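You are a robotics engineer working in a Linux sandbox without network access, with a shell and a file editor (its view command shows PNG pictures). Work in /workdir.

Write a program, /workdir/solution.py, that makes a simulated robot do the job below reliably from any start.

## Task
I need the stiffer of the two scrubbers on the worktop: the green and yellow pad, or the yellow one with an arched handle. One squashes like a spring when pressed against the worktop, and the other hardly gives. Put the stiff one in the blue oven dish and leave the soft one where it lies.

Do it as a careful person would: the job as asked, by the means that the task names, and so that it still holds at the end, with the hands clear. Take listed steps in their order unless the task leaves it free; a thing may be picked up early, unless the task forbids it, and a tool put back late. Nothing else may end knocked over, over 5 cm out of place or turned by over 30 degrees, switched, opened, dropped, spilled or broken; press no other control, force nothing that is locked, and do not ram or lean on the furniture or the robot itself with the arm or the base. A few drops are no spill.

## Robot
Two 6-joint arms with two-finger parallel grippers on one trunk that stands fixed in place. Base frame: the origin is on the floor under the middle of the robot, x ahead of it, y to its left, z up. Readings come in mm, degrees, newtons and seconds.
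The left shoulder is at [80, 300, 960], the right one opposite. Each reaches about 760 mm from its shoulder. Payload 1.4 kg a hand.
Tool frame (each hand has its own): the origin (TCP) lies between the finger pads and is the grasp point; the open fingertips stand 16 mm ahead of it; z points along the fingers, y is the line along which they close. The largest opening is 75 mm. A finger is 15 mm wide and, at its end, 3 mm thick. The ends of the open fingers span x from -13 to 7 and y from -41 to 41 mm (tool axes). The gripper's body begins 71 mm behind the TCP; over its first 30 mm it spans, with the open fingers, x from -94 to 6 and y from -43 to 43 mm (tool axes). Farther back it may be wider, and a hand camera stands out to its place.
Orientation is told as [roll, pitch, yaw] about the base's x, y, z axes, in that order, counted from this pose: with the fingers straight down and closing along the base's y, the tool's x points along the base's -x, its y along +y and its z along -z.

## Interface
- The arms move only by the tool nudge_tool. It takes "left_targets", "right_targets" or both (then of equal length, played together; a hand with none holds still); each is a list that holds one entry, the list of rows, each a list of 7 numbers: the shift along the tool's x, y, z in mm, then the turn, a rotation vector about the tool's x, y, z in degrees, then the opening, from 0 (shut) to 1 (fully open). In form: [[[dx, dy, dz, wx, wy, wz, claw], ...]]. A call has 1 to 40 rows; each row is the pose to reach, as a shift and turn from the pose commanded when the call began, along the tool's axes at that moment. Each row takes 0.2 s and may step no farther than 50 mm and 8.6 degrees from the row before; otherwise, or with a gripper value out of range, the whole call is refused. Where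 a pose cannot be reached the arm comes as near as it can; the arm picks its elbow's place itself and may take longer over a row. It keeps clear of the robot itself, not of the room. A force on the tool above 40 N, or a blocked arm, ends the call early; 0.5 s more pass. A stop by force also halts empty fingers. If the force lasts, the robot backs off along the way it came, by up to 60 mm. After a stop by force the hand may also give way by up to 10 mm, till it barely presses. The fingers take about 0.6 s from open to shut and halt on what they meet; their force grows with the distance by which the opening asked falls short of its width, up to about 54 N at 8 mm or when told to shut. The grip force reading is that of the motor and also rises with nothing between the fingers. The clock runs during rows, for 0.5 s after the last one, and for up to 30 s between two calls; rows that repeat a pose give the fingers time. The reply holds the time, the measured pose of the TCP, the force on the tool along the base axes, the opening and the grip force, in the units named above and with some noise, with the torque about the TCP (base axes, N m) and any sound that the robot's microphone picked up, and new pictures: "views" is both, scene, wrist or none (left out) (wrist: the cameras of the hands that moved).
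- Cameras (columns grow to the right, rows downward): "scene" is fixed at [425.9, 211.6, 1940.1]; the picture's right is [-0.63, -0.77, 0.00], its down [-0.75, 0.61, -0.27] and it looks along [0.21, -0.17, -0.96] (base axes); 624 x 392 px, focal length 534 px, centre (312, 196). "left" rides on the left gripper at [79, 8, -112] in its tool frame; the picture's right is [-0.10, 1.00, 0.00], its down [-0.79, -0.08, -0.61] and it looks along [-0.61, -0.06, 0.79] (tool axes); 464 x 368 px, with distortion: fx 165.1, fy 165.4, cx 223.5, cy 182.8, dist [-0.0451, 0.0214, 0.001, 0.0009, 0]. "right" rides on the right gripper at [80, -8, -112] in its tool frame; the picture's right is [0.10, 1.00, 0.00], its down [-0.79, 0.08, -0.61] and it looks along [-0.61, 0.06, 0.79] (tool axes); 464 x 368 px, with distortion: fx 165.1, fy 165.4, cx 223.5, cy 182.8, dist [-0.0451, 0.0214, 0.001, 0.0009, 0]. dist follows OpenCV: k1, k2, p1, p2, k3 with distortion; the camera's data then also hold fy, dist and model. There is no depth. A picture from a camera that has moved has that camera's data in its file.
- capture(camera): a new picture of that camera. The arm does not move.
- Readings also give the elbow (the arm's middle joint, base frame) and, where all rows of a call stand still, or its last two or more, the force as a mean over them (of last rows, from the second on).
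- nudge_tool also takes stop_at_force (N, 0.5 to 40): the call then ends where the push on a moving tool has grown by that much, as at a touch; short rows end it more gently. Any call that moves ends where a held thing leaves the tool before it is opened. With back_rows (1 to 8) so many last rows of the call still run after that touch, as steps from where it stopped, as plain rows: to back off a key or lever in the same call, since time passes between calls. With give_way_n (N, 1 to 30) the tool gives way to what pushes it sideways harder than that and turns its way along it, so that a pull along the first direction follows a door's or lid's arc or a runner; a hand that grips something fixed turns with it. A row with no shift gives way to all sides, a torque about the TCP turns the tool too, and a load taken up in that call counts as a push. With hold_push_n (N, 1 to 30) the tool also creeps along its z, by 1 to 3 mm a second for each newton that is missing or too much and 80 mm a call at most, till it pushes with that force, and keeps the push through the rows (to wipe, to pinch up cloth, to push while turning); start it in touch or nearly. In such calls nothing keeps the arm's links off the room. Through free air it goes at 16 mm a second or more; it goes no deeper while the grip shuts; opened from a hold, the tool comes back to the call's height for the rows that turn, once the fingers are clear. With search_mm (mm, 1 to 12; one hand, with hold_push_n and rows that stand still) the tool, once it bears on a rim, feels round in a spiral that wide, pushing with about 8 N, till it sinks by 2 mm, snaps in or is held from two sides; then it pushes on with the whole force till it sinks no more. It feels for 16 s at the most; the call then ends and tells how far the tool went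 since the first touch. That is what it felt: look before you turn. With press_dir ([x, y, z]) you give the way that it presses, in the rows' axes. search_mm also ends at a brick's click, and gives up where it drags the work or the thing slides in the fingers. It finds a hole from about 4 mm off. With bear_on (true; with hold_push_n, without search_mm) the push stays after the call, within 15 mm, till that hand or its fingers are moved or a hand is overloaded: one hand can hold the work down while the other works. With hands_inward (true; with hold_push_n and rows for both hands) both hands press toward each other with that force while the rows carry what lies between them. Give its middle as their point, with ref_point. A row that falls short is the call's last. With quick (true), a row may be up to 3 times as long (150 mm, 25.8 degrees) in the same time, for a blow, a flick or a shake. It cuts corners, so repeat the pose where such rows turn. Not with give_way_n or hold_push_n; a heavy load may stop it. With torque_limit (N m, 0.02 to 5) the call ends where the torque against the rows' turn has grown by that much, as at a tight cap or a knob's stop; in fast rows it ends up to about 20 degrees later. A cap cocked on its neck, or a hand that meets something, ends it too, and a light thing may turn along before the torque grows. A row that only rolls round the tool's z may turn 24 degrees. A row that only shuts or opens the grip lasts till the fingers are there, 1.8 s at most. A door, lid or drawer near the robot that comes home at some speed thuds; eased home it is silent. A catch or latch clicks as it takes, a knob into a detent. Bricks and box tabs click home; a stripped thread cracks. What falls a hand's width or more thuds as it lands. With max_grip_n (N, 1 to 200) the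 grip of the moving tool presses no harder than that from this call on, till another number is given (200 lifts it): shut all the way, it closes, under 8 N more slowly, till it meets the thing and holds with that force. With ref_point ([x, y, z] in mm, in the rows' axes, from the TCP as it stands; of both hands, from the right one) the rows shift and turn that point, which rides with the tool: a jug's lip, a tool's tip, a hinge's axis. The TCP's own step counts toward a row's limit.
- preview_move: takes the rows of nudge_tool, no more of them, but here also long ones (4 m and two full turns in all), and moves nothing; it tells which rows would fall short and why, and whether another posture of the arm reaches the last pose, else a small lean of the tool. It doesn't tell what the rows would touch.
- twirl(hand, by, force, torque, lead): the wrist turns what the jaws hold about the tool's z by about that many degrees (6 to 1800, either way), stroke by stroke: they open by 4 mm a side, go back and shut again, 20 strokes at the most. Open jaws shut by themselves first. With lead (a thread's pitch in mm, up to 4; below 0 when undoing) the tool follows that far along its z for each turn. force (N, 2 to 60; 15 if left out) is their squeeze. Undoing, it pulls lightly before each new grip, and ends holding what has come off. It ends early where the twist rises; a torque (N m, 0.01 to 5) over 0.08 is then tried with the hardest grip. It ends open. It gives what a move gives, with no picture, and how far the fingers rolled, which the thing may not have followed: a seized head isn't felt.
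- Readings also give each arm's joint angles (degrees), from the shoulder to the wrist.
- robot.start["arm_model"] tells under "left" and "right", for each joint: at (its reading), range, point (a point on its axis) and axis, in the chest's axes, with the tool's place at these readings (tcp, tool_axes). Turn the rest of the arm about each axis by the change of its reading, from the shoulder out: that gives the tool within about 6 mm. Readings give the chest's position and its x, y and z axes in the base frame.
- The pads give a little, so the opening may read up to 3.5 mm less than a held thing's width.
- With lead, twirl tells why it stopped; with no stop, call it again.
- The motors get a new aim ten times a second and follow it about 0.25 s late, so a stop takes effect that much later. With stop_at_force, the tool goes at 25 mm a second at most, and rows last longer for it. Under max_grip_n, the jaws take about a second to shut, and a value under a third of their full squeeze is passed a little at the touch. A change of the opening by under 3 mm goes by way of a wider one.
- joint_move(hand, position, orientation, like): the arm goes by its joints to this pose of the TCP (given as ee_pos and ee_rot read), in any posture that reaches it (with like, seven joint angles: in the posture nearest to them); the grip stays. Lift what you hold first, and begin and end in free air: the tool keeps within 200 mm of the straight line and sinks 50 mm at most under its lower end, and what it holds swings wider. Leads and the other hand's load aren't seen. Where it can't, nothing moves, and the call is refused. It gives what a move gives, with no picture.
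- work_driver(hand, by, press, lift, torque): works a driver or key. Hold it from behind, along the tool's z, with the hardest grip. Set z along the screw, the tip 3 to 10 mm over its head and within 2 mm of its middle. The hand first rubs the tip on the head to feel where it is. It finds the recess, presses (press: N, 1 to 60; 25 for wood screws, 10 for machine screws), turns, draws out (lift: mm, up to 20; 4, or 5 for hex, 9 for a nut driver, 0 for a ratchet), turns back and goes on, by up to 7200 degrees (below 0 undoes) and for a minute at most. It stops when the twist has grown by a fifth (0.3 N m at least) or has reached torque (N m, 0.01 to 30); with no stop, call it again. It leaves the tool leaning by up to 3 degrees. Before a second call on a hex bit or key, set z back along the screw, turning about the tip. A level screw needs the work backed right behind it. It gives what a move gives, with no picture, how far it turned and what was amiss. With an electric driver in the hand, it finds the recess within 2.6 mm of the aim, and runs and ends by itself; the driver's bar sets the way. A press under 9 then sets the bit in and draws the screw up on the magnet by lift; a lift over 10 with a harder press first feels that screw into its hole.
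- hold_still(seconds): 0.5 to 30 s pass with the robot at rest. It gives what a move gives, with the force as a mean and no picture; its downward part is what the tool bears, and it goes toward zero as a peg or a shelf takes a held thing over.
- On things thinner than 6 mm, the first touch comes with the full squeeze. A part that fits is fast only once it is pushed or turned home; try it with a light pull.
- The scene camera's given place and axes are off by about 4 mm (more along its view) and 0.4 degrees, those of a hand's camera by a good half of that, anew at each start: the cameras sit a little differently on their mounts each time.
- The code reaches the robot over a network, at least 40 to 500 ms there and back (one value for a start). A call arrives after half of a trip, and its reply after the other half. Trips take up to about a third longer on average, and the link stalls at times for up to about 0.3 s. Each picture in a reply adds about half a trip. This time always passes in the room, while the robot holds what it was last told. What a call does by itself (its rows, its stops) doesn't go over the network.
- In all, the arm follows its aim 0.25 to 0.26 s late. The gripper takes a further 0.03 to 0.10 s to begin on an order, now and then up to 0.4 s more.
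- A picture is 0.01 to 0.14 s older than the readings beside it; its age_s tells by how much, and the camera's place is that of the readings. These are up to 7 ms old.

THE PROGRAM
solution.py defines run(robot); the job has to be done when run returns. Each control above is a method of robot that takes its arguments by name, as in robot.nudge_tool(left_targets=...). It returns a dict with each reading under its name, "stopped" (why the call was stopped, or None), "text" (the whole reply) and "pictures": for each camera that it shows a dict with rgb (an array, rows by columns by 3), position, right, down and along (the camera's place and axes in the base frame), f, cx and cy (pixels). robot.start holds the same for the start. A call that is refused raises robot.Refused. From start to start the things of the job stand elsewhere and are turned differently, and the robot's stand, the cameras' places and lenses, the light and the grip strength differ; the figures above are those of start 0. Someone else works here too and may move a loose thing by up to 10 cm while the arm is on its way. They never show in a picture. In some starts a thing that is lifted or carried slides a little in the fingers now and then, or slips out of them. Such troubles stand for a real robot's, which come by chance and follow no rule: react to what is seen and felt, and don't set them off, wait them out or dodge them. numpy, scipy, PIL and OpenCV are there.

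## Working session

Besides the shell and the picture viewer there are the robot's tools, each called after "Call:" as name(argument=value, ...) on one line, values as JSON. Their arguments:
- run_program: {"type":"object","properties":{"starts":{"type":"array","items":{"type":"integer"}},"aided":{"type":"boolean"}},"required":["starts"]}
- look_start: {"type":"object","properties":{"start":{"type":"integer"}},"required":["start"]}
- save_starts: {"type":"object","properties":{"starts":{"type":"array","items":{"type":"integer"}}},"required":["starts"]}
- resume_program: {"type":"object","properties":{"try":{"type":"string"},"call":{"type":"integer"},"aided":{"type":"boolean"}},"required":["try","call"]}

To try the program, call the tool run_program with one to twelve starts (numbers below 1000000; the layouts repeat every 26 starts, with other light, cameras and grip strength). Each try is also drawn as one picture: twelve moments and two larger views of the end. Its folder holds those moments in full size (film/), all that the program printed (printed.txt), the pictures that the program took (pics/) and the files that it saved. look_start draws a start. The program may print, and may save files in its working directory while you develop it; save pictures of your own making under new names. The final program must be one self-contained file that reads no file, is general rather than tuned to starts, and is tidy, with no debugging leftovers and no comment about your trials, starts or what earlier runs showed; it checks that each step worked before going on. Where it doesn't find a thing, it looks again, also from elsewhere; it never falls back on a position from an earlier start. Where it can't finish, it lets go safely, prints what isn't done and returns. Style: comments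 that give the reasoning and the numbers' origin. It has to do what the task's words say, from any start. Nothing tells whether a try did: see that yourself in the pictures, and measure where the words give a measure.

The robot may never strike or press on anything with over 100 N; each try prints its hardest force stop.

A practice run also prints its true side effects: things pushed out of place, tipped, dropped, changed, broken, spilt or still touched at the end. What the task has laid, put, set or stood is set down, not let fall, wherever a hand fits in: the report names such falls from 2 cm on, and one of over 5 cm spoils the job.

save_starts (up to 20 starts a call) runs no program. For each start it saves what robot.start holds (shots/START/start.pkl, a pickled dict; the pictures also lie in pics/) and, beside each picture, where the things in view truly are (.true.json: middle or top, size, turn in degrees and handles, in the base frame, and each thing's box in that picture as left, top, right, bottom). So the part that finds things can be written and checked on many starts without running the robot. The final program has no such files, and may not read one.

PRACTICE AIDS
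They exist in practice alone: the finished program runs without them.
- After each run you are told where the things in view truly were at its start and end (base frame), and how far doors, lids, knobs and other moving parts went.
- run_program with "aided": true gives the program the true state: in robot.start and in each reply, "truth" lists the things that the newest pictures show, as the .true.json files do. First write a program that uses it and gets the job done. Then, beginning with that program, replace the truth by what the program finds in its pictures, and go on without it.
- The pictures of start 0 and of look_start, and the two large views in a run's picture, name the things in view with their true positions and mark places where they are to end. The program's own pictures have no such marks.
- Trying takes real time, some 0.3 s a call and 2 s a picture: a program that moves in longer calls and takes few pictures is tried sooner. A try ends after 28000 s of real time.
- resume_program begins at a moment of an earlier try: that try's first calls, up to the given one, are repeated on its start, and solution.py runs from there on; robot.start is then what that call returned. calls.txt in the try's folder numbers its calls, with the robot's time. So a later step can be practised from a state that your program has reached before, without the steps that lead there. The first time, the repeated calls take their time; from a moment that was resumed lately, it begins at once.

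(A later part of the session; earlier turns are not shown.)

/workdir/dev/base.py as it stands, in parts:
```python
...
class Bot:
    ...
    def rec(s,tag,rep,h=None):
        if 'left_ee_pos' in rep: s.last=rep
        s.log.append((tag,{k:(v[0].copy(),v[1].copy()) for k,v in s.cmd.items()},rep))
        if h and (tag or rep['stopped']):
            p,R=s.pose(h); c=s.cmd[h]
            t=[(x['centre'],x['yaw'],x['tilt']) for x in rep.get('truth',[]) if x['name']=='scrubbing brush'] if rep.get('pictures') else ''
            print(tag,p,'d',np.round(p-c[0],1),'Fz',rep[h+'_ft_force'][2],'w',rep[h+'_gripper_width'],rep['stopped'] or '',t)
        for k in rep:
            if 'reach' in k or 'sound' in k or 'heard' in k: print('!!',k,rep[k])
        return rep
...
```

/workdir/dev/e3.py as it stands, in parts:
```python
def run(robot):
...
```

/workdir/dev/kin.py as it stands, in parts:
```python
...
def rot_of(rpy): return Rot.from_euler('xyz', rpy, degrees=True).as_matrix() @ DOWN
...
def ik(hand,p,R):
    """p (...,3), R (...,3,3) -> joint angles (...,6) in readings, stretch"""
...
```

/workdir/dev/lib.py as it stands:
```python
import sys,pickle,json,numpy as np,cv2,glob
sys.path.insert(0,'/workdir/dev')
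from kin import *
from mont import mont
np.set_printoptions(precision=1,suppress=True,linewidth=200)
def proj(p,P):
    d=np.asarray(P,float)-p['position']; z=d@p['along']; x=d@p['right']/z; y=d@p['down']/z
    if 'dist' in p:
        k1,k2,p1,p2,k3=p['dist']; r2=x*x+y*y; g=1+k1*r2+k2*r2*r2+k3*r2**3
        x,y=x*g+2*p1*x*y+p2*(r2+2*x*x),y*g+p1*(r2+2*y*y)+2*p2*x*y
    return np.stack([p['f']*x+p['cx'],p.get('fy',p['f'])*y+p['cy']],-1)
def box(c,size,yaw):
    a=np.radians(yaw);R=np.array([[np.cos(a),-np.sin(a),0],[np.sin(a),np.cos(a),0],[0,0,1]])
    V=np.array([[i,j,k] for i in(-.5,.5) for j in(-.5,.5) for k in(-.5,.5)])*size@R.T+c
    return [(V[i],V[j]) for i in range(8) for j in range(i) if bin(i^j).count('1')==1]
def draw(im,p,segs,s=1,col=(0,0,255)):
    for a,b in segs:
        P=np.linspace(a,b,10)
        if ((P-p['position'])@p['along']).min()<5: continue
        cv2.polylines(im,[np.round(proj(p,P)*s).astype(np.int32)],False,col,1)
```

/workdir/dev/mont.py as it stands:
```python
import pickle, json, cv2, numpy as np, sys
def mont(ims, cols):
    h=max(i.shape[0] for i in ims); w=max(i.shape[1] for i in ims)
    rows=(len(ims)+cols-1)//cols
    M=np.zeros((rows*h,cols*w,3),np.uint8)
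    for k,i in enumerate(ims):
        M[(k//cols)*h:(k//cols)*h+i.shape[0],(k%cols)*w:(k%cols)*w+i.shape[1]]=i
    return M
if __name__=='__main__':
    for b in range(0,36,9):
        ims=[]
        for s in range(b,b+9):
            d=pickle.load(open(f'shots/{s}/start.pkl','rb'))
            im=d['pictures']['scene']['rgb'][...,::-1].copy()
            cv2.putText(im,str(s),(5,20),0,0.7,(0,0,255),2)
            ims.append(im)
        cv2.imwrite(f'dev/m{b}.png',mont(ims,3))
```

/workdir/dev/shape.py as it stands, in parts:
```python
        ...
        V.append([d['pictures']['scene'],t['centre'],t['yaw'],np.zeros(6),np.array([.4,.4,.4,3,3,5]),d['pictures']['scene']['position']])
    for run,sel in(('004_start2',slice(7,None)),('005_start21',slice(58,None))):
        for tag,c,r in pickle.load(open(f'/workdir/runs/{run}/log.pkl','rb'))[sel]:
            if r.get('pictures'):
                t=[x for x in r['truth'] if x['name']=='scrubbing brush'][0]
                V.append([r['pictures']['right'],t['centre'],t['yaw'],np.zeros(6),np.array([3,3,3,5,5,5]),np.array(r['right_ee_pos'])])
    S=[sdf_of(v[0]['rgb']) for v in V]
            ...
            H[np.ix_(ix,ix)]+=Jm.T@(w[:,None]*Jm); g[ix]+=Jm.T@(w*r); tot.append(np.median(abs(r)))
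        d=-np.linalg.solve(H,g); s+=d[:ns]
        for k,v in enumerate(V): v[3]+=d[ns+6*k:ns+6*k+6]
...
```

```bash
cd /workdir; head -42 runs/006_start14/printed.txt | cut -c1-150;  python3 - <<'E'
import sys; sys.path.insert(0,'/workdir/dev')
from lib import *
L=pickle.load(open('/workdir/runs/006_start14/log.pkl','rb'))
w=[]
for tag,c,r in L[1:]:
    if r.get('pictures') and tag in('at','shut','lift','open'):
        im=r['pictures']['right']['rgb'][...,::-1].copy(); cv2.putText(im,tag,(5,50),0,.7,(0,0,255),2); w.append(im[20:300,50:400])
cv2.imwrite('/workdir/dev/b.png',mont(w[:12],4))
E
```

```text
jm [ 450.5 -280.6 1067.5] d [ 0.5 -0.6 -2.5] Fz 4.0 w 75.1  
beta 20 [576.0, -280.0, 952.0] 89.0 0
at [ 577.1 -290.   989.9] d [ 0.1  0.9 -2. ] Fz 0.4 w 56.1  [([576.0, -280.0, 952.0], 89.0, 0)]
shut [ 577.  -289.8  990.6] d [ 0.   1.1 -1.3] Fz -0.1 w 25.8  [([575.0, -280.0, 952.0], 89.0, 0)]
press [ 576.6 -289.8  990.4] d [-0.4  1.1  8.5] Fz 7.0 w 25.7  
press [ 575.4 -289.8  989.8] d [-1.6  1.1 17.9] Fz 8.7 w 25.7  
press [ 579.3 -289.9  987.7] d [ 2.3  1.  30.8] Fz 10.4 w 25.6  
press [ 579.9 -290.1  986.8] d [ 2.9  0.8 44.9] Fz 12.5 w 25.5  [([577.0, -280.0, 952.0], 88.0, 0)]
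press [ 581.8 -290.4  988.9] d [ 4.8  0.5 17. ] Fz 0.6 w 25.5  
lift [ 559.6 -291.7 1036.4] d [-2.4 -0.8 -0.5] Fz -5.3 w 25.5  [([554.0, -283.0, 1000.0], 88.0, 5)]
down [ 575.8 -291.   990. ] d [-1.2 -0.1 10.1] Fz 4.9 w 25.5  [([571.0, -281.0, 954.0], 88.0, 5)]
open [ 576.6 -291.2  995.6] d [-0.4 -0.3  3.7] Fz -2.0 w 56.2  [([569.0, -281.0, 952.0], 88.0, 0)]
back [ 574.5 -289.2 1060.4] d [14.9  0.5  7.3] Fz -7.1 w 56.2  [([569.0, -281.0, 952.0], 88.0, 0)]
beta 35 [569.0, -281.0, 952.0] 88.0 0
at [ 570.8 -290.2  986. ] d [0.8 0.2 6.3] Fz 2.7 w 56.2  [([569.0, -281.0, 952.0], 88.0, 0)]
shut [ 573.  -290.3  987.5] d [3.  0.1 7.8] Fz 3.5 w 23.7  [([568.0, -281.0, 952.0], 88.0, 0)]
press [ 577.3 -290.3  987.1] d [ 7.3  0.1 17.4] Fz 6.0 w 23.3  
press [ 583.8 -290.3  987.3] d [13.8  0.1 27.6] Fz 4.3 w 22.2  
press [ 589.5 -290.3  986.7] d [19.5  0.1 42. ] Fz 9.2 w 21.1  
press [ 596.2 -290.4  986.8] d [26.2  0.  57.1] Fz 10.2 w 20.1  [([583.0, -282.0, 956.0], 87.0, 11)]
press [ 585.2 -289.9  987.5] d [15.2  0.5 27.8] Fz 1.7 w 20.1  
lift [ 552.4 -292.5 1008.4] d [ -2.6  -2.1 -16.3] Fz -2.9 w 20.1  [([533.0, -284.0, 980.0], 87.0, 24)]
down [ 573.6 -290.2  987.1] d [ 3.6  0.2 19.4] Fz 4.6 w 20.1  [([556.0, -280.0, 958.0], 87.0, 20)]
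open [ 569.2 -290.5  985.8] d [-0.8 -0.1  6.1] Fz -0.4 w 56.1  [([544.0, -280.0, 952.0], 87.0, 0)]
back [ 542.6 -288.7 1040. ] d [ 1.1  0.3 -7.3] Fz -4.1 w 56.1  [([543.0, -280.0, 952.0], 88.0, 0)]
beta 50 [543.0, -280.0, 952.0] 88.0 0
at [ 548.4 -289.4  991.6] d [ 4.6  0.7 14.4] Fz 4.0 w 56.1  [([544.0, -280.0, 952.0], 88.0, 0)]
shut [ 548.8 -289.7  990.3] d [ 5.   0.4 13.1] Fz 2.1 w 21.4  [([544.0, -280.0, 952.0], 88.0, 0)]
press [ 550.1 -289.7  989.7] d [ 6.3  0.4 22.5] Fz 5.2 w 21.1  
press [ 553.4 -290.1  989. ] d [ 9.6 -0.  31.8] Fz 7.0 w 20.4  
press [ 559.8 -289.9  988.7] d [16.   0.2 46.5] Fz 7.7 w 20.1  
press [ 566.3 -290.   988.2] d [22.5  0.1 61. ] Fz 9.4 w 20.0  [([562.0, -282.0, 952.0], 87.0, 0)]
press [ 563.2 -289.   990.9] d [19.4  1.1 33.7] Fz 1.2 w 20.0  
lift [ 525.2 -291.8 1004.5] d [ -3.6  -1.7 -17.7] Fz -3.2 w 20.0  [([511.0, -284.0, 968.0], 87.0, 14)]
down [ 550.9 -288.9  991.4] d [ 7.1  1.2 26.2] Fz 5.1 w 20.0  [([541.0, -280.0, 955.0], 87.0, 7)]
open [ 550.5 -289.7  991.4] d [ 6.7  0.4 14.2] Fz 1.0 w 55.4  [([533.0, -279.0, 952.0], 88.0, 0)]
back [ 504.9 -290.2 1026.7] d [ -1.4  -1.5 -12.2] Fz -2.2 w 55.5  [([436.0, -286.0, 808.0], 111.0, 35)]
beta 70 [384.0, -292.0, 548.0] 124.0 59
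!! right hand out of reach, approached as far as the arm can row 10 (row 10: joint 4 at its end (1 is at the shoulder); short by 26.0 mm and 2.0 degre
!! heard thud, thud
!! right hand out of reach, approached as far as the arm can row 1 (row 1: joint 4 at its end (1 is at the shoulder); short by 10.0 mm and 1.0 degrees
!! right hand out of reach, approached as far as the arm can row 1 (row 1: joint 4 at its end (1 is at the shoulder); short by 26.0 mm and 2.0 degrees
```

View /workdir/dev/b.png

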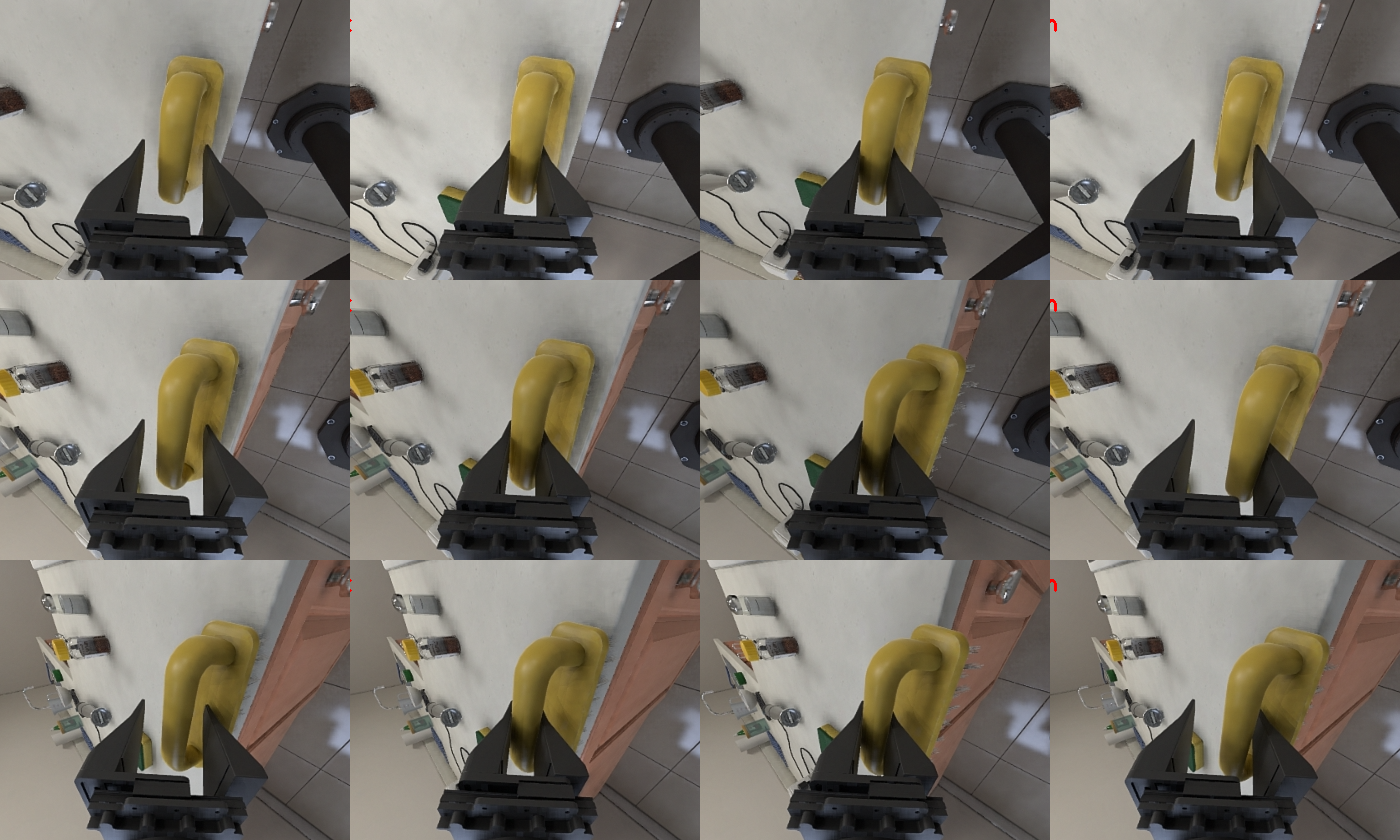

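```bash
cd /workdir; python3 - <<'E'
import sys; sys.path.insert(0,'/workdir/dev')
from lib import *
np.set_printoptions(precision=2,suppress=True,linewidth=200)
def jac(p,R,h='right'):
    J=[]
    for e in np.eye(6):
        a=ik(h,p+e[:3]*.5,Rot.from_rotvec(e[3:]*.001).as_matrix()@R)[0]; b=ik(h,p-e[:3]*.5,Rot.from_rotvec(-e[3:]*.001).as_matrix()@R)[0]
        J.append(np.radians(a-b)/(.001 if e[:3].any() else .002))
    return np.linalg.inv(np.array(J).T)
X=[];Y=[]
for run,n in(('004_start2',99),('006_start14',38)):
  for tag,c,r in pickle.load(open(f'runs/{run}/log.pkl','rb'))[(1 if n==99 else 3):n]:
    p=np.array(r['right_ee_pos']);R=rot_of(r['right_ee_rot'])
    dq=np.radians(ik('right',p,R)[0]-ik('right',*c['right'])[0])
    tau=jac(p,R).T@np.r_[r.get('right_mean force',r['right_ft_force']),r['right_moment']]
    X.append(dq);Y.append(tau)
X=np.array(X);Y=np.array(Y)
for i in range(6):
    a=np.polyfit(X[:,i],Y[:,i],1); print(i,a,np.corrcoef(X[:,i],Y[:,i])[0,1].round(2),np.degrees(X[:,i].std()).round(2),Y[:,i].std().round(2))
print('free-air dq',np.degrees(np.abs(X[:13]).max(0)),'tau',np.abs(Y[:13]).max(0))
E
```

```text
0 [85.88  0.01] 0.49 0.15 0.45
1 [52.12 -0.3 ] 0.54 1.13 1.91
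2 [84.81  0.11] 0.78 1.11 2.12
3 [-10.84  -0.24] -0.22 1.62 1.41
4 [ 6.55 -0.03] 0.24 0.31 0.15
5 [-6.73 -0.03] -0.12 0.26 0.25
free-air dq [0.3  1.15 0.85 1.19 0.37 0.58] tau [0.98 2.   3.02 2.78 0.41 0.27]
```

```bash
cd /workdir; python3 - <<'E'
import sys; sys.path.insert(0,'/workdir/dev')
from lib import *
np.set_printoptions(precision=2,suppress=True,linewidth=200)
def jac(p,R,h='right'):
    J=[]
    for e in np.eye(6):
        a=ik(h,p+e[:3]*.5,Rot.from_rotvec(e[3:]*.001).as_matrix()@R)[0]; b=ik(h,p-e[:3]*.5,Rot.from_rotvec(-e[3:]*.001).as_matrix()@R)[0]
        J.append(np.radians(a-b)/(.001 if e[:3].any() else .002))
    return np.linalg.inv(np.array(J).T)
L=pickle.load(open(f'runs/005_start21/log.pkl','rb'))
for i in (10,16,23,40,43,46,49,51,53):
    tag,c,r=L[i]
    p=np.array(r['right_ee_pos']);R=rot_of(r['right_ee_rot'])
    dq=(ik('right',p,R)[0]-ik('right',c['right'][0]+[-31,-24,0],c['right'][1])[0])
    tau=jac(p+R[:,2]*0,R).T@np.r_[r['right_mean force'],0,0,0]
    print(tag,'dq',dq,'tau',tau,'M',r['right_moment'])
L=pickle.load(open(f'runs/006_start14/log.pkl','rb'))
for tag,c,r in L[:25]:
  if tag in('shut','press'):
    p=np.array(r['right_ee_pos']);R=rot_of(r['right_ee_rot'])
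    dq=(ik('right',p,R)[0]-ik('right',*c['right'])[0])
    tau=jac(p,R).T@np.r_[r['right_mean force'],0,0,0]
    print(tag,'dq',dq,'tau',tau,'F',r['right_mean force'])
E
```

```text
pad dq [-0.02 -1.4  -0.6  -0.9  -0.72  1.35] tau [-0.18 -2.46  2.76 -1.49 -0.06 -0.01] M [-0.03, 0.07, 0.06]
pad dq [-0.03 -2.69  0.33 -0.48 -0.79  1.41] tau [ 0.03 -4.4   3.69 -1.4   0.    0.  ] M [-0.01, 0.11, -0.01]
pad dq [-0.03 -4.72  1.67 -0.11 -0.84  1.38] tau [ 0.03 -7.12  4.73 -1.15  0.    0.  ] M [-0.06, 0.16, 0.01]
top dq [ 0.3  -1.85 -0.25 -0.28 -0.87  1.79] tau [ 0.07 -3.12  3.19 -1.17  0.04 -0.  ] M [-0.04, 0.12, -0.02]
top dq [ 0.23 -3.17  0.44  0.92 -0.88  1.76] tau [ 0.19 -4.83  3.98 -0.97  0.1   0.02] M [-0.15, 0.23, -0.06]
top dq [ 0.29 -4.41  1.17  2.18 -0.95  1.84] tau [ 0.28 -6.34  4.39 -0.55  0.14  0.03] M [-0.13, 0.29, -0.02]
top dq [ 0.19 -5.73  1.81  3.45 -0.85  1.77] tau [ 0.34 -8.07  5.08 -0.29  0.18  0.05] M [-0.19, 0.35, -0.07]
topup dq [ 0.24 -4.67 -0.26  0.42 -0.89  1.82] tau [ 0.21 -3.64  0.27  1.64  0.11  0.05] M [-0.06, 0.04, -0.07]
topup dq [ 0.24 -3.24 -1.64 -1.68 -0.83  1.79] tau [ 0.29 -0.84 -1.46  1.73  0.12  0.06] M [-0.04, -0.02, -0.06]
shut dq [ 0.16  0.28  0.24  0.17 -0.12  0.13] tau [ 0.09  0.28 -0.63  0.59  0.06  0.11] F [-2.43, 0.13, -0.71]
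press dq [ 0.2  -0.18  1.49  1.2  -0.23  0.13] tau [ 0.62 -2.15  2.31 -1.42 -0.02 -0.26] F [4.58, 1.29, 4.64]
press dq [ 0.22 -1.23  1.64  1.59 -0.24  0.15] tau [ 0.63 -3.99  3.7  -1.87 -0.2  -0.35] F [5.19, 1.32, 8.41]
press dq [ 0.26 -2.41  1.86  0.9  -0.54 -0.16] tau [ 0.48 -5.43  4.57 -1.95 -0.37 -0.37] F [4.27, 1.01, 11.17]
press dq [ 0.25 -3.67  2.54  1.54 -0.6  -0.2 ] tau [ 0.66 -6.29  4.33 -1.16 -0.41 -0.22] F [-0.25, 1.26, 12.65]
press dq [ 0.11 -1.59  0.21 -1.19 -0.34 -0.23] tau [-0.1  -0.41 -1.47  1.93 -0.08  0.36] F [-8.87, -0.36, 0.31]
shut dq [ 0.03 -0.48  0.34 -0.58 -0.19  0.02] tau [ 0.36 -1.29  1.36 -0.65  0.   -0.12] F [1.39, 0.72, 2.71]
press dq [ 0.09 -0.9   0.96 -1.2  -0.58  0.05] tau [ 0.53 -2.52  3.02 -1.57 -0.01 -0.29] F [4.27, 1.11, 5.34]
press dq [ 0.   -1.3   1.43 -2.56 -0.62 -0.2 ] tau [ 0.08 -2.22  1.88 -0.75 -0.17 -0.14] F [0.5, 0.17, 4.47]
```

```bash
cd /workdir; python3 - <<'E'
import re
s=open('dev/shape.py').read()
s=s.replace("V.append([r['pictures']['right'],t['centre'],t['yaw'],np.zeros(6),","V.append([r['pictures']['right'],t['centre'],t['yaw'],np.array([0,-4.5,2.5,0,2,4.]) if run[2]=='4' else np.zeros(6),")
s=s.replace("slice(7,None)","slice(8,None)").replace("('005_start21',slice(58,None))","('005_start21',slice(58,None)),('006_start14',[6,16,18,21,31,33])")
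s=s.replace("for tag,c,r in pickle.load(open(f'/workdir/runs/{run}/log.pkl','rb'))[sel]:","LL=pickle.load(open(f'/workdir/runs/{run}/log.pkl','rb'))\n        for tag,c,r in (LL[sel] if isinstance(sel,slice) else [LL[i] for i in sel]):")
s=s.replace("        d=-np.linalg.solve(H,g)","        for i in (18,20):\n            e=np.zeros(len(g)); e[[i,27]]=1; H+=100*np.outer(e,e); g+=100*e*(s[i]+s[27]-84)\n        d=-np.linalg.solve(H,g)")
open('dev/shape.py','w').write(s)
E
python3 dev/shape.py | head -4
python3 - <<'E'
import sys; sys.path.insert(0,'/workdir/dev')
from lib import *
ims=[]
for s in (0,3,7,9,13,20,21,24):
    p=pickle.load(open(f'/workdir/shots/{s}/start.pkl','rb'))['pictures']['scene']
    t=[x for x in json.load(open(f'/workdir/shots/{s}/pics/000_scene.true.json'))['things'] if x['name']=='oven dish'][0]
    a=np.radians(t['yaw']);u,v=np.meshgrid(np.arange(-200,200,1.),np.arange(-140,140,1.))
    P=np.stack([t['centre'][0]+u*np.cos(a)-v*np.sin(a),t['centre'][1]+u*np.sin(a)+v*np.cos(a),968+0*u],-1)
    q=(proj(p,P)-.5).astype(np.float32)
    im=cv2.remap(p['rgb'][...,::-1],q[...,0],q[...,1],cv2.INTER_CUBIC)
    for x in(-175,-150,150,175): im[::4,200+x]=(0,0,255)
    for y in(-110,-55,55,110): im[140+y,::4]=(0,0,255)
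    ims.append(im)
cv2.imwrite('dev/a.png',mont(ims,4))
E
```

```text
[-79.6  14.9 -73.2  22.1  18.6  28.8  45.5  29.6  69.4  14.6  79.6   3.5  24.6  36.4 -65.2 -64.3  63.6 -53.4  75.   30.1  75.   41.9  70.6  48.5  58.9  53.7  13.2   9. ] 0.23 [0.2 0.3 0.3 0.3 0.3 0.5 0.3 0.4 0.3 0.4 0.2 0.3 0.3 0.6 0.3 0.2]
[0.2 0.2 0.1 0.6 0.6 0.9] [ 0.  -0.   0.   0.   0.1  0. ]
[-0.2 -4.9  3.4  0.4  1.6  3.1]
[-0.6 -4.8  2.7  0.9  3.4  3.1]
```

View /workdir/dev/a.png

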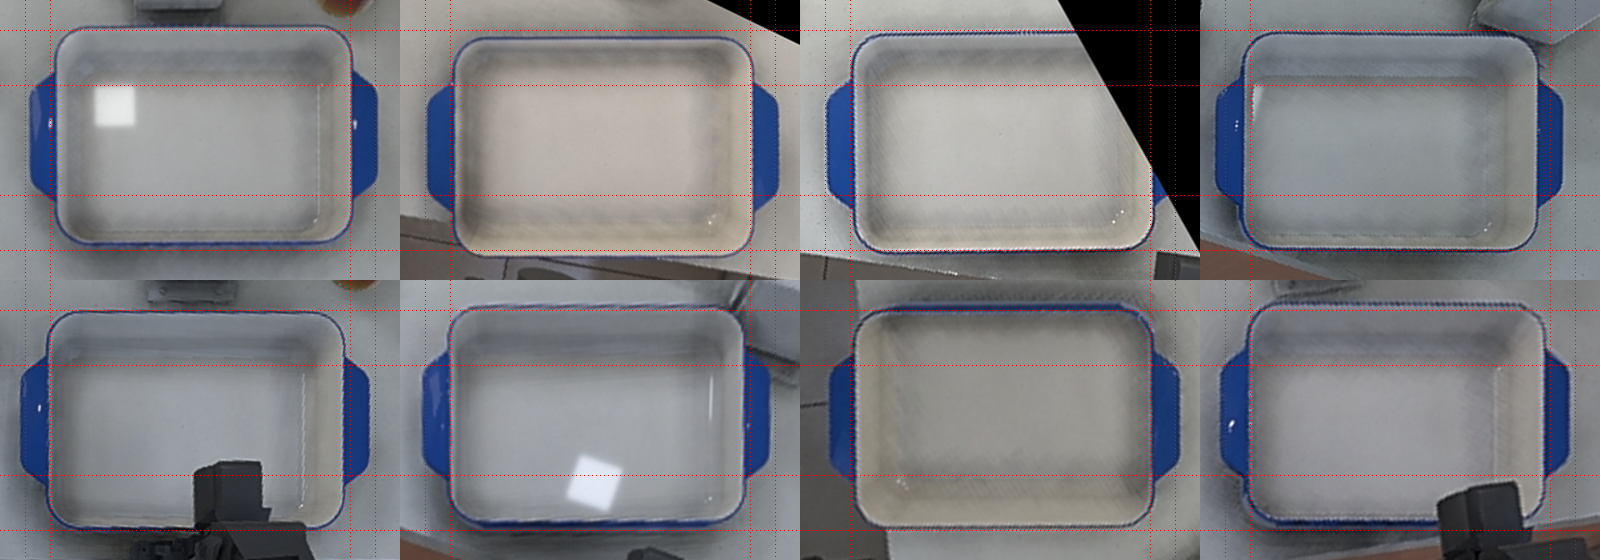

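```bash
mkdir -p /workdir/src; cd /workdir; cat > src/1_geometry.py <<'E'
"""Find the stiffer of two scrubbers by pressing, and set it down in the oven dish.

The scene camera finds the pad, the brush and the dish by their coloured outlines.
The scrubbers are pressed against the worktop to see how far they sink. The stiff
one is gripped under the hand camera's guidance and carried to the dish, by way of
a free spot on the worktop where no single arm reaches both.

Units are mm, degrees and newtons. A pose is a 4 x 4 matrix in the base frame.
"""
import itertools
from dataclasses import dataclass

import cv2
import numpy as np
from scipy import ndimage
from scipy.spatial.transform import Rotation

WORKTOP_Z = 910.0  # height of the kitchen's worktop
UP = np.array([0.0, 0.0, 1.0])
HANDS = ("left", "right")


class Unfinished(Exception):
    """The job cannot go on."""


class Setback(Exception):
    """A step failed its check; the job goes on from a fresh look."""


# ---------------------------------------------------------------- geometry

def turn(axes, *angles):
    """Rotation matrices for turns about moving axes; the angles may be arrays."""
    angles = np.stack(np.broadcast_arrays(*angles), -1)
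    matrices = Rotation.from_euler(axes, angles.reshape(-1, len(axes)), degrees=True)
    return matrices.as_matrix().reshape(angles.shape[:-1] + (3, 3))


def make_pose(position=(0, 0, 0), rotation=np.eye(3)):
    shape = np.broadcast_shapes(np.shape(position)[:-1], np.shape(rotation)[:-2])
    pose = np.zeros(shape + (4, 4))
    pose[..., :3, :3], pose[..., :3, 3], pose[..., 3, 3] = rotation, position, 1
    return pose


def place(pose, points):
    """Points given in a pose's frame, in the frame that the pose is given in."""
    return points @ np.swapaxes(pose[..., :3, :3], -1, -2) + pose[..., None, :3, 3]


def shifted(pose, shift):
    return make_pose(pose[..., :3, 3] + shift, pose[..., :3, :3])


def difference(a, b):
    """Shift and rotation vector that lead from pose a to pose b, in a's axes."""
    step = np.linalg.inv(a) @ b
    return step[:3, 3], Rotation.from_matrix(step[:3, :3]).as_rotvec(degrees=True)


def apart(a, b):
    """Distance and angle between two poses."""
    return tuple(np.linalg.norm(part) for part in difference(a, b))


def between(a, b, shares):
    """Poses at the given shares of the straight way from a to b."""
    shift, spin = (np.multiply.outer(shares, part) for part in difference(a, b))
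    return a @ make_pose(shift, Rotation.from_rotvec(spin, degrees=True).as_matrix())


def trace(poses, step=12.0, angle=4.0):
    """Poses close together along straight ways through the given ones."""
    path = [poses[0]]
    for a, b in zip(poses, poses[1:]):
        distance, turned = apart(a, b)
        count = int(max(distance / step, turned / angle)) + 1
        path.extend(between(a, b, np.arange(1, count + 1) / count))
    return np.array(path)


def yaw_of(pose):
    return np.degrees(np.arctan2(pose[1, 0], pose[0, 0]))


def grid(*axes):
    """All combinations of the values, one array for each axis."""
    return [values.ravel() for values in np.meshgrid(*axes, indexing="ij")]


def box_distance(points, middle, half, corner=0.0):
    """Signed distance from a box or rectangle with rounded corners."""
    out = np.abs(points - middle) - half + corner
    return np.linalg.norm(np.maximum(out, 0), axis=-1) + np.minimum(out.max(-1), 0) - corner


def rounded_outline(half_x, half_y, corner, z):
    angles = np.radians([90 * side + a for side in range(4) for a in (1, 30, 60, 89)])
    way = np.c_[np.cos(angles), np.sin(angles)]
    flat = np.sign(way) * [half_x - corner, half_y - corner] + corner * way
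    return np.c_[flat, np.full(len(flat), z)]


# The tool with its fingers straight down: orientations are told from here.
FINGERS_DOWN = np.diag([-1.0, 1.0, -1.0])


def leaning(heading, lean, roll=0):
    """Tool axes with the fingers leant from straight down toward a heading."""
    return turn("ZYZ", heading, np.negative(lean), np.negative(roll)) @ FINGERS_DOWN


E
cat > src/2_things.py <<'E'
# ---------------------------------------------------------------- the things
# Each thing's frame lies under its middle, with x along its length. The sizes
# are those of the things themselves, measured from their outlines.

@dataclass(eq=False)
class Thing:
    name: str
    colour: str       # the colour by which it is found
    pieces: list      # convex clouds of points that together make its coloured part
    boxes: list       # (middle, half size) of the room that it takes
    hull: np.ndarray  # points on its outside, to keep it clear of others when carried
    symmetry: int     # the turn after which it looks the same


def brush_model():
    """A pointed plate on 25 mm bristles, under a loop of oval section, 26 x 18 mm."""
    half = np.array([[-79.6, 15], [-73, 22], [18.5, 29], [45.5, 29.5], [69.5, 14.5], [79.6, 3.5]])
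    edge = np.r_[half, half[::-1] * [1, -1]]
    bevel = edge * [0.985, 0.95]
    plate = np.vstack([np.c_[ring, np.full(len(ring), z)]
                       for ring, z in ((bevel, 24.5), (edge, 30.5), (bevel, 36.5))])
    loop = np.array([[-65, 34.5], [-64.5, 63.5], [-53.5, 75], [30, 75],
                     [42, 70.5], [48.5, 59], [53.5, 34.5]])
    ways = np.diff(loop, axis=0)
    ways /= np.linalg.norm(ways, axis=1, keepdims=True)
    ways = np.r_[ways[:1], ways[1:] + ways[:-1], ways[-1:]]
    ways /= np.linalg.norm(ways, axis=1, keepdims=True)
    around = np.arange(12) * np.pi / 6
    wide, thick = 13.2 * np.cos(around), 9 * np.sin(around)
    rings = [np.c_[x - dz * thick, wide, z + dx * thick] for (x, z), (dx, dz) in zip(loop, ways)]
    rim = np.vstack([np.linspace(a, b, int(np.hypot(*(b - a)) / 24) + 1, endpoint=False)
                     for a, b in zip(edge, np.roll(edge, -1, 0))])
    hull = np.r_[np.c_[rim * 0.94, np.zeros(len(rim))], np.c_[rim, np.full(len(rim), 30)],
                 np.vstack(rings[1:-1])[::3]]
    return Thing("brush", "yellow", [plate] + [np.r_[a, b] for a, b in zip(rings, rings[1:])],
                 [((0, 0, 19), (81, 31, 19)), ((-6, 0, 61), (68, 14, 23))], hull, 360)


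def pad_model():
    """A 90 x 60 x 32 mm block whose top 8 mm are green."""
    def outline(z):
        return rounded_outline(45, 30, 6, z)
    return Thing("pad", "green", [np.r_[outline(24), outline(32)]],
                 [((0, 0, 16), (45, 30, 16))], np.r_[outline(0), outline(32)], 180)


DISH_RIM = np.array([150.0, 110.0])   # half sizes, outside
DISH_FLOOR = np.array([128.0, 88.0])  # half sizes of the flat floor inside
DISH_HEIGHT, DISH_FLOOR_HEIGHT = 60.0, 6.0


def dish_model():
    """A tapered tub with a flat handle at each end; its boxes are the handles."""
    tub = np.r_[rounded_outline(*DISH_RIM, 35, DISH_HEIGHT - 1),
                rounded_outline(*(DISH_FLOOR + 7), 25, 0)]
    handle = np.array([[x, y * side, z] for x, y in ((149, 65), (170, 47), (175, 35))
                       for side in (1, -1) for z in (52, 59)])
    return Thing("dish", "blue", [tub, handle, handle * [-1, 1, 1]],
                 [((162 * end, 0, 55), (14, 62, 5)) for end in (1, -1)], tub, 180)


BRUSH, PAD, DISH = brush_model(), pad_model(), dish_model()


def standing(x, y, yaw, z=WORKTOP_Z):
    return make_pose(np.stack(np.broadcast_arrays(x, y, z), -1), turn("Z", yaw))


def inside_dish(dish, points):
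    """How far base-frame points lie inside the dish's sloping wall."""
    local = place(np.linalg.inv(dish), points)
    share = np.clip((local[..., 2] - DISH_FLOOR_HEIGHT) / (DISH_HEIGHT - DISH_FLOOR_HEIGHT), 0, 1)
    flare = (DISH_RIM - DISH_FLOOR)[0] - 5  # the wall is 5 mm thick
    return flare * share - box_distance(local[..., :2], 0, DISH_FLOOR, 20)


E
cat > src/4_vision.py <<'E'
# ---------------------------------------------------------------- seeing

# A colour is the share by which its channels exceed the others. The things reach
# 0.4 to 0.6, the worktop and the red-brown cupboards stay under 0.15.
COLOUR_LEVEL = {"yellow": 0.3, "green": 0.18, "blue": 0.28}
GOOD_MATCH = 0.62  # share of an outline that has to lie on an edge of its colour

# How far a thing may be from where a fit starts: turns about x, y, z, then shifts.
ON_WORKTOP = np.array([0.01, 0.01, 20, 60, 60, 0.01])
HAND_ERROR = np.array([3.5, 3.5, 3.5, 8, 8, 8])  # the hand is not quite where it is read


class View:
    """A picture with its camera; the robot's balls tell which pixels it hides."""

    def __init__(self, picture, balls=None):
        self.rgb = np.asarray(picture["rgb"], np.float32)
        self.shape = self.rgb.shape[:2]
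        self.eye = np.asarray(picture["position"], float)
        self.axes = np.array([picture[axis] for axis in ("right", "down", "along")], float)
        self.focal = np.array([picture["f"], picture.get("fy", picture["f"])])
        self.centre = np.array([picture["cx"], picture["cy"]]) - 0.5  # pixel middles
        self.bend = np.asarray(picture.get("dist", np.zeros(5)), float)
        self.fields = {}
        hidden = np.zeros(self.shape, np.uint8)
        for ball in () if balls is None else balls:
            depth = (ball[:3] - self.eye) @ self.axes[2]
            if depth > ball[3] + 20:
                middle = np.round(self.pixels(ball[:3])).astype(int)
                cv2.circle(hidden, middle, int(self.focal[0] * ball[3] / depth) + 5, 1, -1)
        self.hidden = hidden > 0

    def pixels(self, points):
        seen = (points - self.eye) @ self.axes.T
        depth = np.maximum(seen[..., 2], 5)
        x, y = (np.clip(seen[..., k] / depth, -3, 3) for k in (0, 1))
        k1, k2, p1, p2, k3 = self.bend
        r2 = x * x + y * y
        gain = 1 + r2 * (k1 + r2 * (k2 + r2 * k3))
        bent = [x * gain + 2 * p1 * x * y + p2 * (r2 + 2 * x * x),
                y * gain + 2 * p2 * x * y + p1 * (r2 + 2 * y * y)]
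        return np.stack(bent, -1) * self.focal + self.centre

    def on_level(self, pixel, z):
        """The point at height z that a pixel shows, or None if its ray misses."""
        flat = (np.asarray(pixel, float) - self.centre) / self.focal
        flat = cv2.undistortPoints(flat.reshape(1, 1, 2), np.eye(3), self.bend).ravel()
        ray = np.r_[flat, 1] @ self.axes
        reach = (z - self.eye[2]) / min(ray[2], -1e-6)
        return self.eye + reach * ray if 0 < reach < 2500 else None

    def sample(self, image, pixels, outside):
        return ndimage.map_coordinates(image, np.moveaxis(pixels[..., ::-1], -1, 0),
                                       order=1, cval=outside)

    def field(self, colour):
        """A colour's mask, the signed distance from its edge, and where that is unknown."""
        if colour not in self.fields:
            red, green, blue = np.moveaxis(self.rgb, -1, 0)
            excess = {"yellow": np.minimum(red, green) - blue,
                      "green": green - np.maximum(red, blue),
                      "blue": blue - np.maximum(red, green)}[colour]
            tint = excess / (self.rgb.max(-1) + 12)
            if colour == "blue":  # the rim is a line under a pixel wide: count it threefold
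                tint += 2 * cv2.morphologyEx(tint, cv2.MORPH_TOPHAT, np.ones((4, 4)))
            fine = (cv2.resize(tint, None, fx=2, fy=2) > COLOUR_LEVEL[colour]).astype(np.uint8)
            signed = (cv2.distanceTransform(1 - fine, cv2.DIST_L2, 5)
                      - cv2.distanceTransform(fine, cv2.DIST_L2, 5) + fine - 0.5)
            distance = cv2.resize(np.clip(signed / 2, -50, 50).astype(np.float32),
                                  self.shape[::-1], interpolation=cv2.INTER_AREA)
            mask = tint > COLOUR_LEVEL[colour]
            unknown = ndimage.binary_dilation(self.hidden & ~mask, iterations=2)
            self.fields[colour] = mask, distance, unknown.astype(np.float32)
        return self.fields[colour]

    def outline(self, thing, pose):
        """Points of a thing on its outline, in its own frame, with outward pixel normals."""
        hulls = []
        for piece in thing.pieces:
            flat = self.pixels(place(pose, piece))
            order = cv2.convexHull(flat.astype(np.float32), returnPoints=False)[:, 0]
            hulls.append((piece[order], flat[order], np.roll(flat[order], -1, 0) - flat[order]))
        points, normals = [], []
        for own, (corners, flat, sides) in enumerate(hulls):
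            lengths = np.linalg.norm(sides, axis=1) + 1e-9
            ends = np.cumsum(lengths)
            along = np.arange(0.5, ends[-1], max(2.0, ends[-1] / 200))  # every other pixel
            side = np.searchsorted(ends, along)
            share = 1 - ((ends[side] - along) / lengths[side])[:, None]
            normal = (sides[:, ::-1] * [1, -1] / lengths[:, None])[side]
            beyond = flat[side] + share * sides[side] + 0.7 * normal
            free = np.ones(len(side), bool)
            for other, (_, starts, ways) in enumerate(hulls):
                if other != own:
                    off = beyond[:, None] - starts
                    free &= (ways[:, 0] * off[..., 1] < ways[:, 1] * off[..., 0]).any(1)
            spots = corners[side] * (1 - share) + np.roll(corners, -1, 0)[side] * share
            points.append(spots[free])
            normals.append(normal[free])
        return np.vstack(points), np.vstack(normals)

    def slide(self, thing, pose, span):
        """The pixel shift that best lays an outline on its colour, and how well."""
        points, normals = self.outline(thing, pose)
        flat = self.pixels(place(pose, points))
        if len(flat) < 10:
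            return np.zeros(2), 0.0
        inner, outer = (np.round(flat + way * normals).astype(int) for way in (-1.5, 2.5))
        low = np.minimum(inner.min(0), outer.min(0))
        size = np.minimum(np.maximum(inner.max(0), outer.max(0)) - low + 1, 1200)
        stencil = np.zeros(size[::-1], np.float32)
        for spots, sign in ((inner, 1), (outer, -1)):
            np.add.at(stencil, tuple(np.minimum(spots - low, size - 1).T[::-1]), sign / len(flat))
        soft = cv2.GaussianBlur(self.field(thing.colour)[0].astype(np.float32), (0, 0), 1.5)
        window = cv2.warpAffine(soft, np.c_[np.eye(2), span - low], size + 2 * span)
        scores = cv2.matchTemplate(window, stencil, cv2.TM_CCORR)
        _, best, _, where = cv2.minMaxLoc(scores)
        return np.array(where, float) - span, best

    def fit(self, thing, guess, spread, pivot, span):
        """Turn a thing about pivot and shift it till its outline lies on its colour.

        Gives the pose and the share of the outline that matches. A turn or shift
        by its spread costs as much as a pixel's misfit at one point.
        """
        _, distance, unknown = self.field(thing.colour)

        def moved(change):
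            spin = Rotation.from_rotvec(change[:3], degrees=True).as_matrix()
            return make_pose(pivot + change[3:] - spin @ pivot, spin) @ guess

        def linear(change):
            points, normals = self.outline(thing, moved(change))
            flat = self.pixels(place(moved(change), points))
            rates = [(self.pixels(place(moved(change + 0.1 * unit), points)) - flat) / 0.1
                     for unit in np.eye(6)]
            return flat, normals, np.stack(rates, -1), self.sample(unknown, flat, 1) < 0.5

        stiffness = np.diag(spread ** -2.0)
        shift, score = self.slide(thing, guess, span)
        if score <= 0:
            return guess, 0.0
        flat, _, rates, _ = linear(np.zeros(6))
        rates = rates.reshape(-1, 6)
        change = np.linalg.solve(rates.T @ rates / len(flat) + stiffness,
                                 rates.T @ np.tile(shift, len(flat)) / len(flat))
        for tolerance in (6, 5, 4, 3, 2.5, 2, 1.5, 1.2, 1, 1):  # pixels; beyond it, outliers
            flat, normals, rates, known = linear(change)
            misfit = self.sample(distance, flat, 0)
            weights = 0.3 * known / (1 + (misfit / tolerance) ** 2) ** 2  # neighbours share errors
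            slopes = np.einsum("ni,nij->nj", normals, rates)
            change -= np.linalg.solve((slopes.T * weights) @ slopes + stiffness,
                                      slopes.T @ (weights * misfit) + stiffness @ change)
        flat, _, _, known = linear(change)
        match = np.exp(-(self.sample(distance, flat, 0)[known] / 2) ** 2).sum()
        return moved(change), match / max(known.sum(), 0.45 * len(flat), 30)

    def search(self, thing, spread=ON_WORKTOP):
        """Where in this picture a thing stands, or None."""
        mask = self.field(thing.colour)[0]
        body = np.vstack(thing.pieces)
        cores = cv2.morphologyEx(mask.astype(np.uint8), cv2.MORPH_OPEN, np.ones((3, 3)))
        _, _, stats, middles = cv2.connectedComponentsWithStats(cores)
        trials = []
        for blob in 1 + np.argsort(-stats[1:, cv2.CC_STAT_AREA])[:3]:
            spot = self.on_level(middles[blob], WORKTOP_Z + body[:, 2].mean())
            if spot is None:
                continue
            # A blob may be just one end of the thing, so it is sought that far around.
            span = int(min(self.focal[0] * body[:, 0].max() / np.linalg.norm(spot - self.eye), 120))
            for yaw in range(0, thing.symmetry, 10):
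                guess = standing(spot[0], spot[1], yaw)
                trials.append((self.slide(thing, guess, span)[1], guess, span))
        trials.sort(key=lambda trial: -trial[0])
        fits = [self.fit(thing, guess, spread, guess[:3, 3], span) for _, guess, span in trials[:6]]
        pose, match = max(fits, key=lambda fit: fit[1], default=(None, 0))
        return pose, match


E
cat > dev/tv.py <<'E'
import sys,time,pickle,json,glob
exec(''.join(open(f'/workdir/src/{n}.py').read() for n in('1_geometry','2_things','4_vision')))
np.set_printoptions(precision=1,suppress=True,linewidth=200)
E=[]
for s in map(int,sys.argv[1:]):
    d=pickle.load(open(f'/workdir/shots/{s}/start.pkl','rb'))
    t={x['name']:x for x in json.load(open(f'/workdir/shots/{s}/pics/000_scene.true.json'))['things']}
    v=View(d['pictures']['scene']); row=[]; t0=time.time()
    for th,n in((BRUSH,'scrubbing brush'),(DISH,'oven dish'),(PAD,'sponge')):
        P,m=v.search(th)
        if n in t: row+=[*(P[:2,3]-t[n]['centre'][:2]),(yaw_of(P)-t[n].get('yaw',90)+th.symmetry/2)%th.symmetry-th.symmetry/2,m*10]
        else: row+=[0,0,0,m*10]
    E.append(row); r=np.array(row).reshape(3,4)
    if (abs(r[:,:2])>13).any() or (abs(r[:,2])>3).any() or (r[:,3]<7.5).any(): print(s,np.array(row),round(time.time()-t0,1))
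print(np.mean(E,0),np.std(E,0),np.min(E,0),sep='\n')
E
time python3 dev/tv.py $(seq 0 39)
```

```text
1 [-1.1  4.1 -0.2  8.7 -2.6 -0.7  0.3  6.6  0.   0.   0.   8.5] 0.6
11 [ -7.    0.5  -0.3   9.8 -12.6  34.1  -0.    5.1  -6.4   0.9  -0.    9.4] 0.7
20 [ 3.5 -3.7 -0.7  8.6  3.5 -4.8  0.1  9.2  3.3 -3.4 -3.4  6.9] 0.7
21 [ 4.7 -4.9  0.   9.8  2.  -4.  -0.1  7.   0.   0.   0.   9.9] 0.6
34 [ -9.    2.8  -0.    9.7  -2.1  -0.2  -4.1   6.1 -10.2   2.6   0.3   8.4] 0.7
36 [-3.4  3.3 -0.2  9.8 -2.4  1.5  0.3  7.5 -2.   1.8  0.1  9.9] 0.7
39 [5.4 4.5 0.7 9.2 3.6 0.3 0.1 9.  1.9 1.8 1.3 7. ] 0.6
[-0.  -0.2 -0.1  9.6 -0.   0.2 -0.   8.7 -0.5 -0.1  0.1  9.3]
[4.5 5.2 0.4 0.4 4.4 7.6 0.8 1.  3.2 3.5 0.6 0.7]
[ -9.4 -11.3  -0.9   8.2 -12.6 -12.5  -4.1   5.1 -10.2 -10.3  -3.4   6.9]
real	0m25.968s
user	0m26.005s
sys	0m0.605s
```

```bash
cd /workdir; cat > dev/ov.py <<'E'
import sys,time,pickle,json,glob
sys.path.insert(0,'/workdir/dev')
from mont import mont
exec(''.join(open(f'/workdir/src/{n}.py').read() for n in('1_geometry','2_things','4_vision')))
ims=[]
for s,th in((11,DISH),(34,DISH),(1,DISH),(20,PAD),(39,PAD)):
    d=pickle.load(open(f'/workdir/shots/{s}/start.pkl','rb')); v=View(d['pictures']['scene']); P,m=v.search(th)
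    q=v.pixels(place(P,v.outline(th,P)[0])); k=1.6 if th is DISH else 5
    for im in(v.rgb[...,::-1].astype(np.uint8),np.dstack([v.field(th.colour)[1]<0]*3).astype(np.uint8)*255):
        im=cv2.resize(im,None,fx=k,fy=k,interpolation=cv2.INTER_NEAREST)
        for a in (q+.5)*k-.5: cv2.circle(im,tuple(np.round(a).astype(int)),0,(0,0,255),-1)
        ims.append(cv2.getRectSubPix(im,(340,340),tuple(map(float,np.round(q.mean(0)*k)))))
cv2.imwrite('/workdir/dev/a.png',mont(ims[::2]+ims[1::2],5))
E
python3 dev/ov.py
```

```text
(no output)
```

View /workdir/dev/a.png

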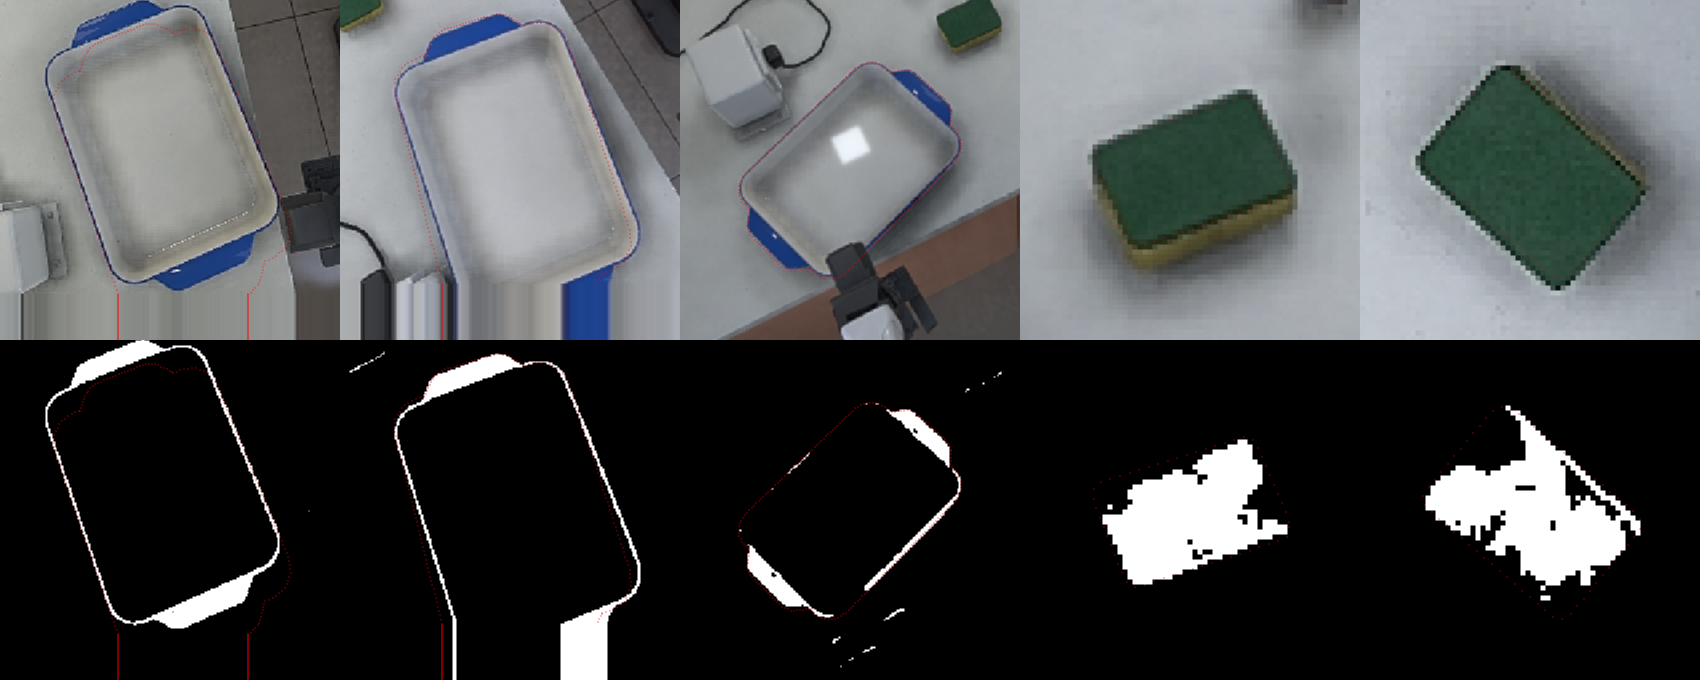

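```bash
cd /workdir; python3 - <<'E'
p='src/4_vision.py'; s=open(p).read()
s=s.replace('''        self.rgb = np.asarray(picture["rgb"], np.float32)
''','''        rgb = np.asarray(picture["rgb"], np.float32)
        # The bright, pale pixels are worktop and walls: take their colour cast out.
        top = rgb.max(-1)
        pale = (top >= np.median(top)) & (top < 250) & (rgb.min(-1) > 0.75 * top)
        cast = np.median(rgb[pale], axis=0) if pale.any() else np.ones(3)
        self.rgb = (rgb * cast.mean() / cast).astype(np.float32)
''')
s=s.replace('''# A colour is the share by which its channels exceed the others. The things reach
# 0.4 to 0.6, the worktop and the red-brown cupboards stay under 0.15.
COLOUR_LEVEL = {"yellow": 0.3, "green": 0.18, "blue": 0.28}''','''# A colour is the share by which its channels exceed the others. Each level is half
# of what the thing reaches, so that a blurred edge is cut at its middle.
COLOUR_LEVEL = {"yellow": 0.3, "green": 0.12, "blue": 0.25}''')
s=s.replace('''            flat, normals, rates, known = linear(change)
            misfit = self.sample(distance, flat, 0)
''','''            flat, rates, known = linear(change)
            misfit = self.sample(distance, flat, 0)
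            uphill = np.stack([self.sample(distance, flat + half, 0)
                               - self.sample(distance, flat - half, 0) for half in np.eye(2) / 2], -1)
''').replace('np.einsum("ni,nij->nj", normals, rates)','np.einsum("ni,nij->nj", uphill, rates)')
s=s.replace("points, normals = self.outline(thing, moved(change))","points, _ = self.outline(thing, moved(change))").replace("return flat, normals, np.stack(rates, -1), self.sample(unknown, flat, 1) < 0.5","return flat, np.stack(rates, -1), self.sample(unknown, flat, 1) < 0.01")
s=s.replace("flat, _, rates, _ = linear(np.zeros(6))","flat, rates, _ = linear(np.zeros(6))").replace("flat, _, _, known = linear(change)","flat, _, known = linear(change)")
s=s.replace('''            span = int(min(self.focal[0] * body[:, 0].max() / np.linalg.norm(spot - self.eye), 120))
            for yaw in range(0, thing.symmetry, 10):
                guess = standing(spot[0], spot[1], yaw)
                trials.append((self.slide(thing, guess, span)[1], guess, span))
        trials.sort(key=lambda trial: -trial[0])
        fits = [self.fit(thing, guess, spread, guess[:3, 3], span) for _, guess, span in trials[:6]]
''','''            depth = max((spot - self.eye) @ self.axes[2], 100)
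            span = int(min(1.2 * self.focal[0] * body[:, 0].max() / depth, 150))
            for yaw in range(0, thing.symmetry, 6):
                shift, score = self.slide(thing, standing(spot[0], spot[1], yaw), span)
                there = self.on_level(middles[blob] + shift, spot[2])
                if there is not None:
                    trials.append((score, standing(there[0], there[1], yaw)))
        trials.sort(key=lambda trial: -trial[0])
        fits = [self.fit(thing, guess, spread, guess[:3, 3], 12) for _, guess in trials[:8]]
''')
open(p,'w').write(s)
E
time python3 dev/tv.py $(seq 0 39)
```

```text
21 [ 4.5 -4.9  0.1  9.9  1.8 -4.4  0.   7.2  0.   0.   0.   9.6] 1.0
[-0.  -0.2 -0.1  9.6 -0.3 -0.5  0.   9.1 -0.3 -0.1  0.   9.3]
[4.5 5.2 0.4 0.4 4.3 5.3 0.5 0.5 3.1 3.6 0.2 0.6]
[ -9.4 -11.3  -0.9   8.2  -8.5 -12.1  -0.9   7.2  -9.  -10.   -0.3   7.7]
real	0m39.859s
user	0m40.330s
sys	0m0.684s
```

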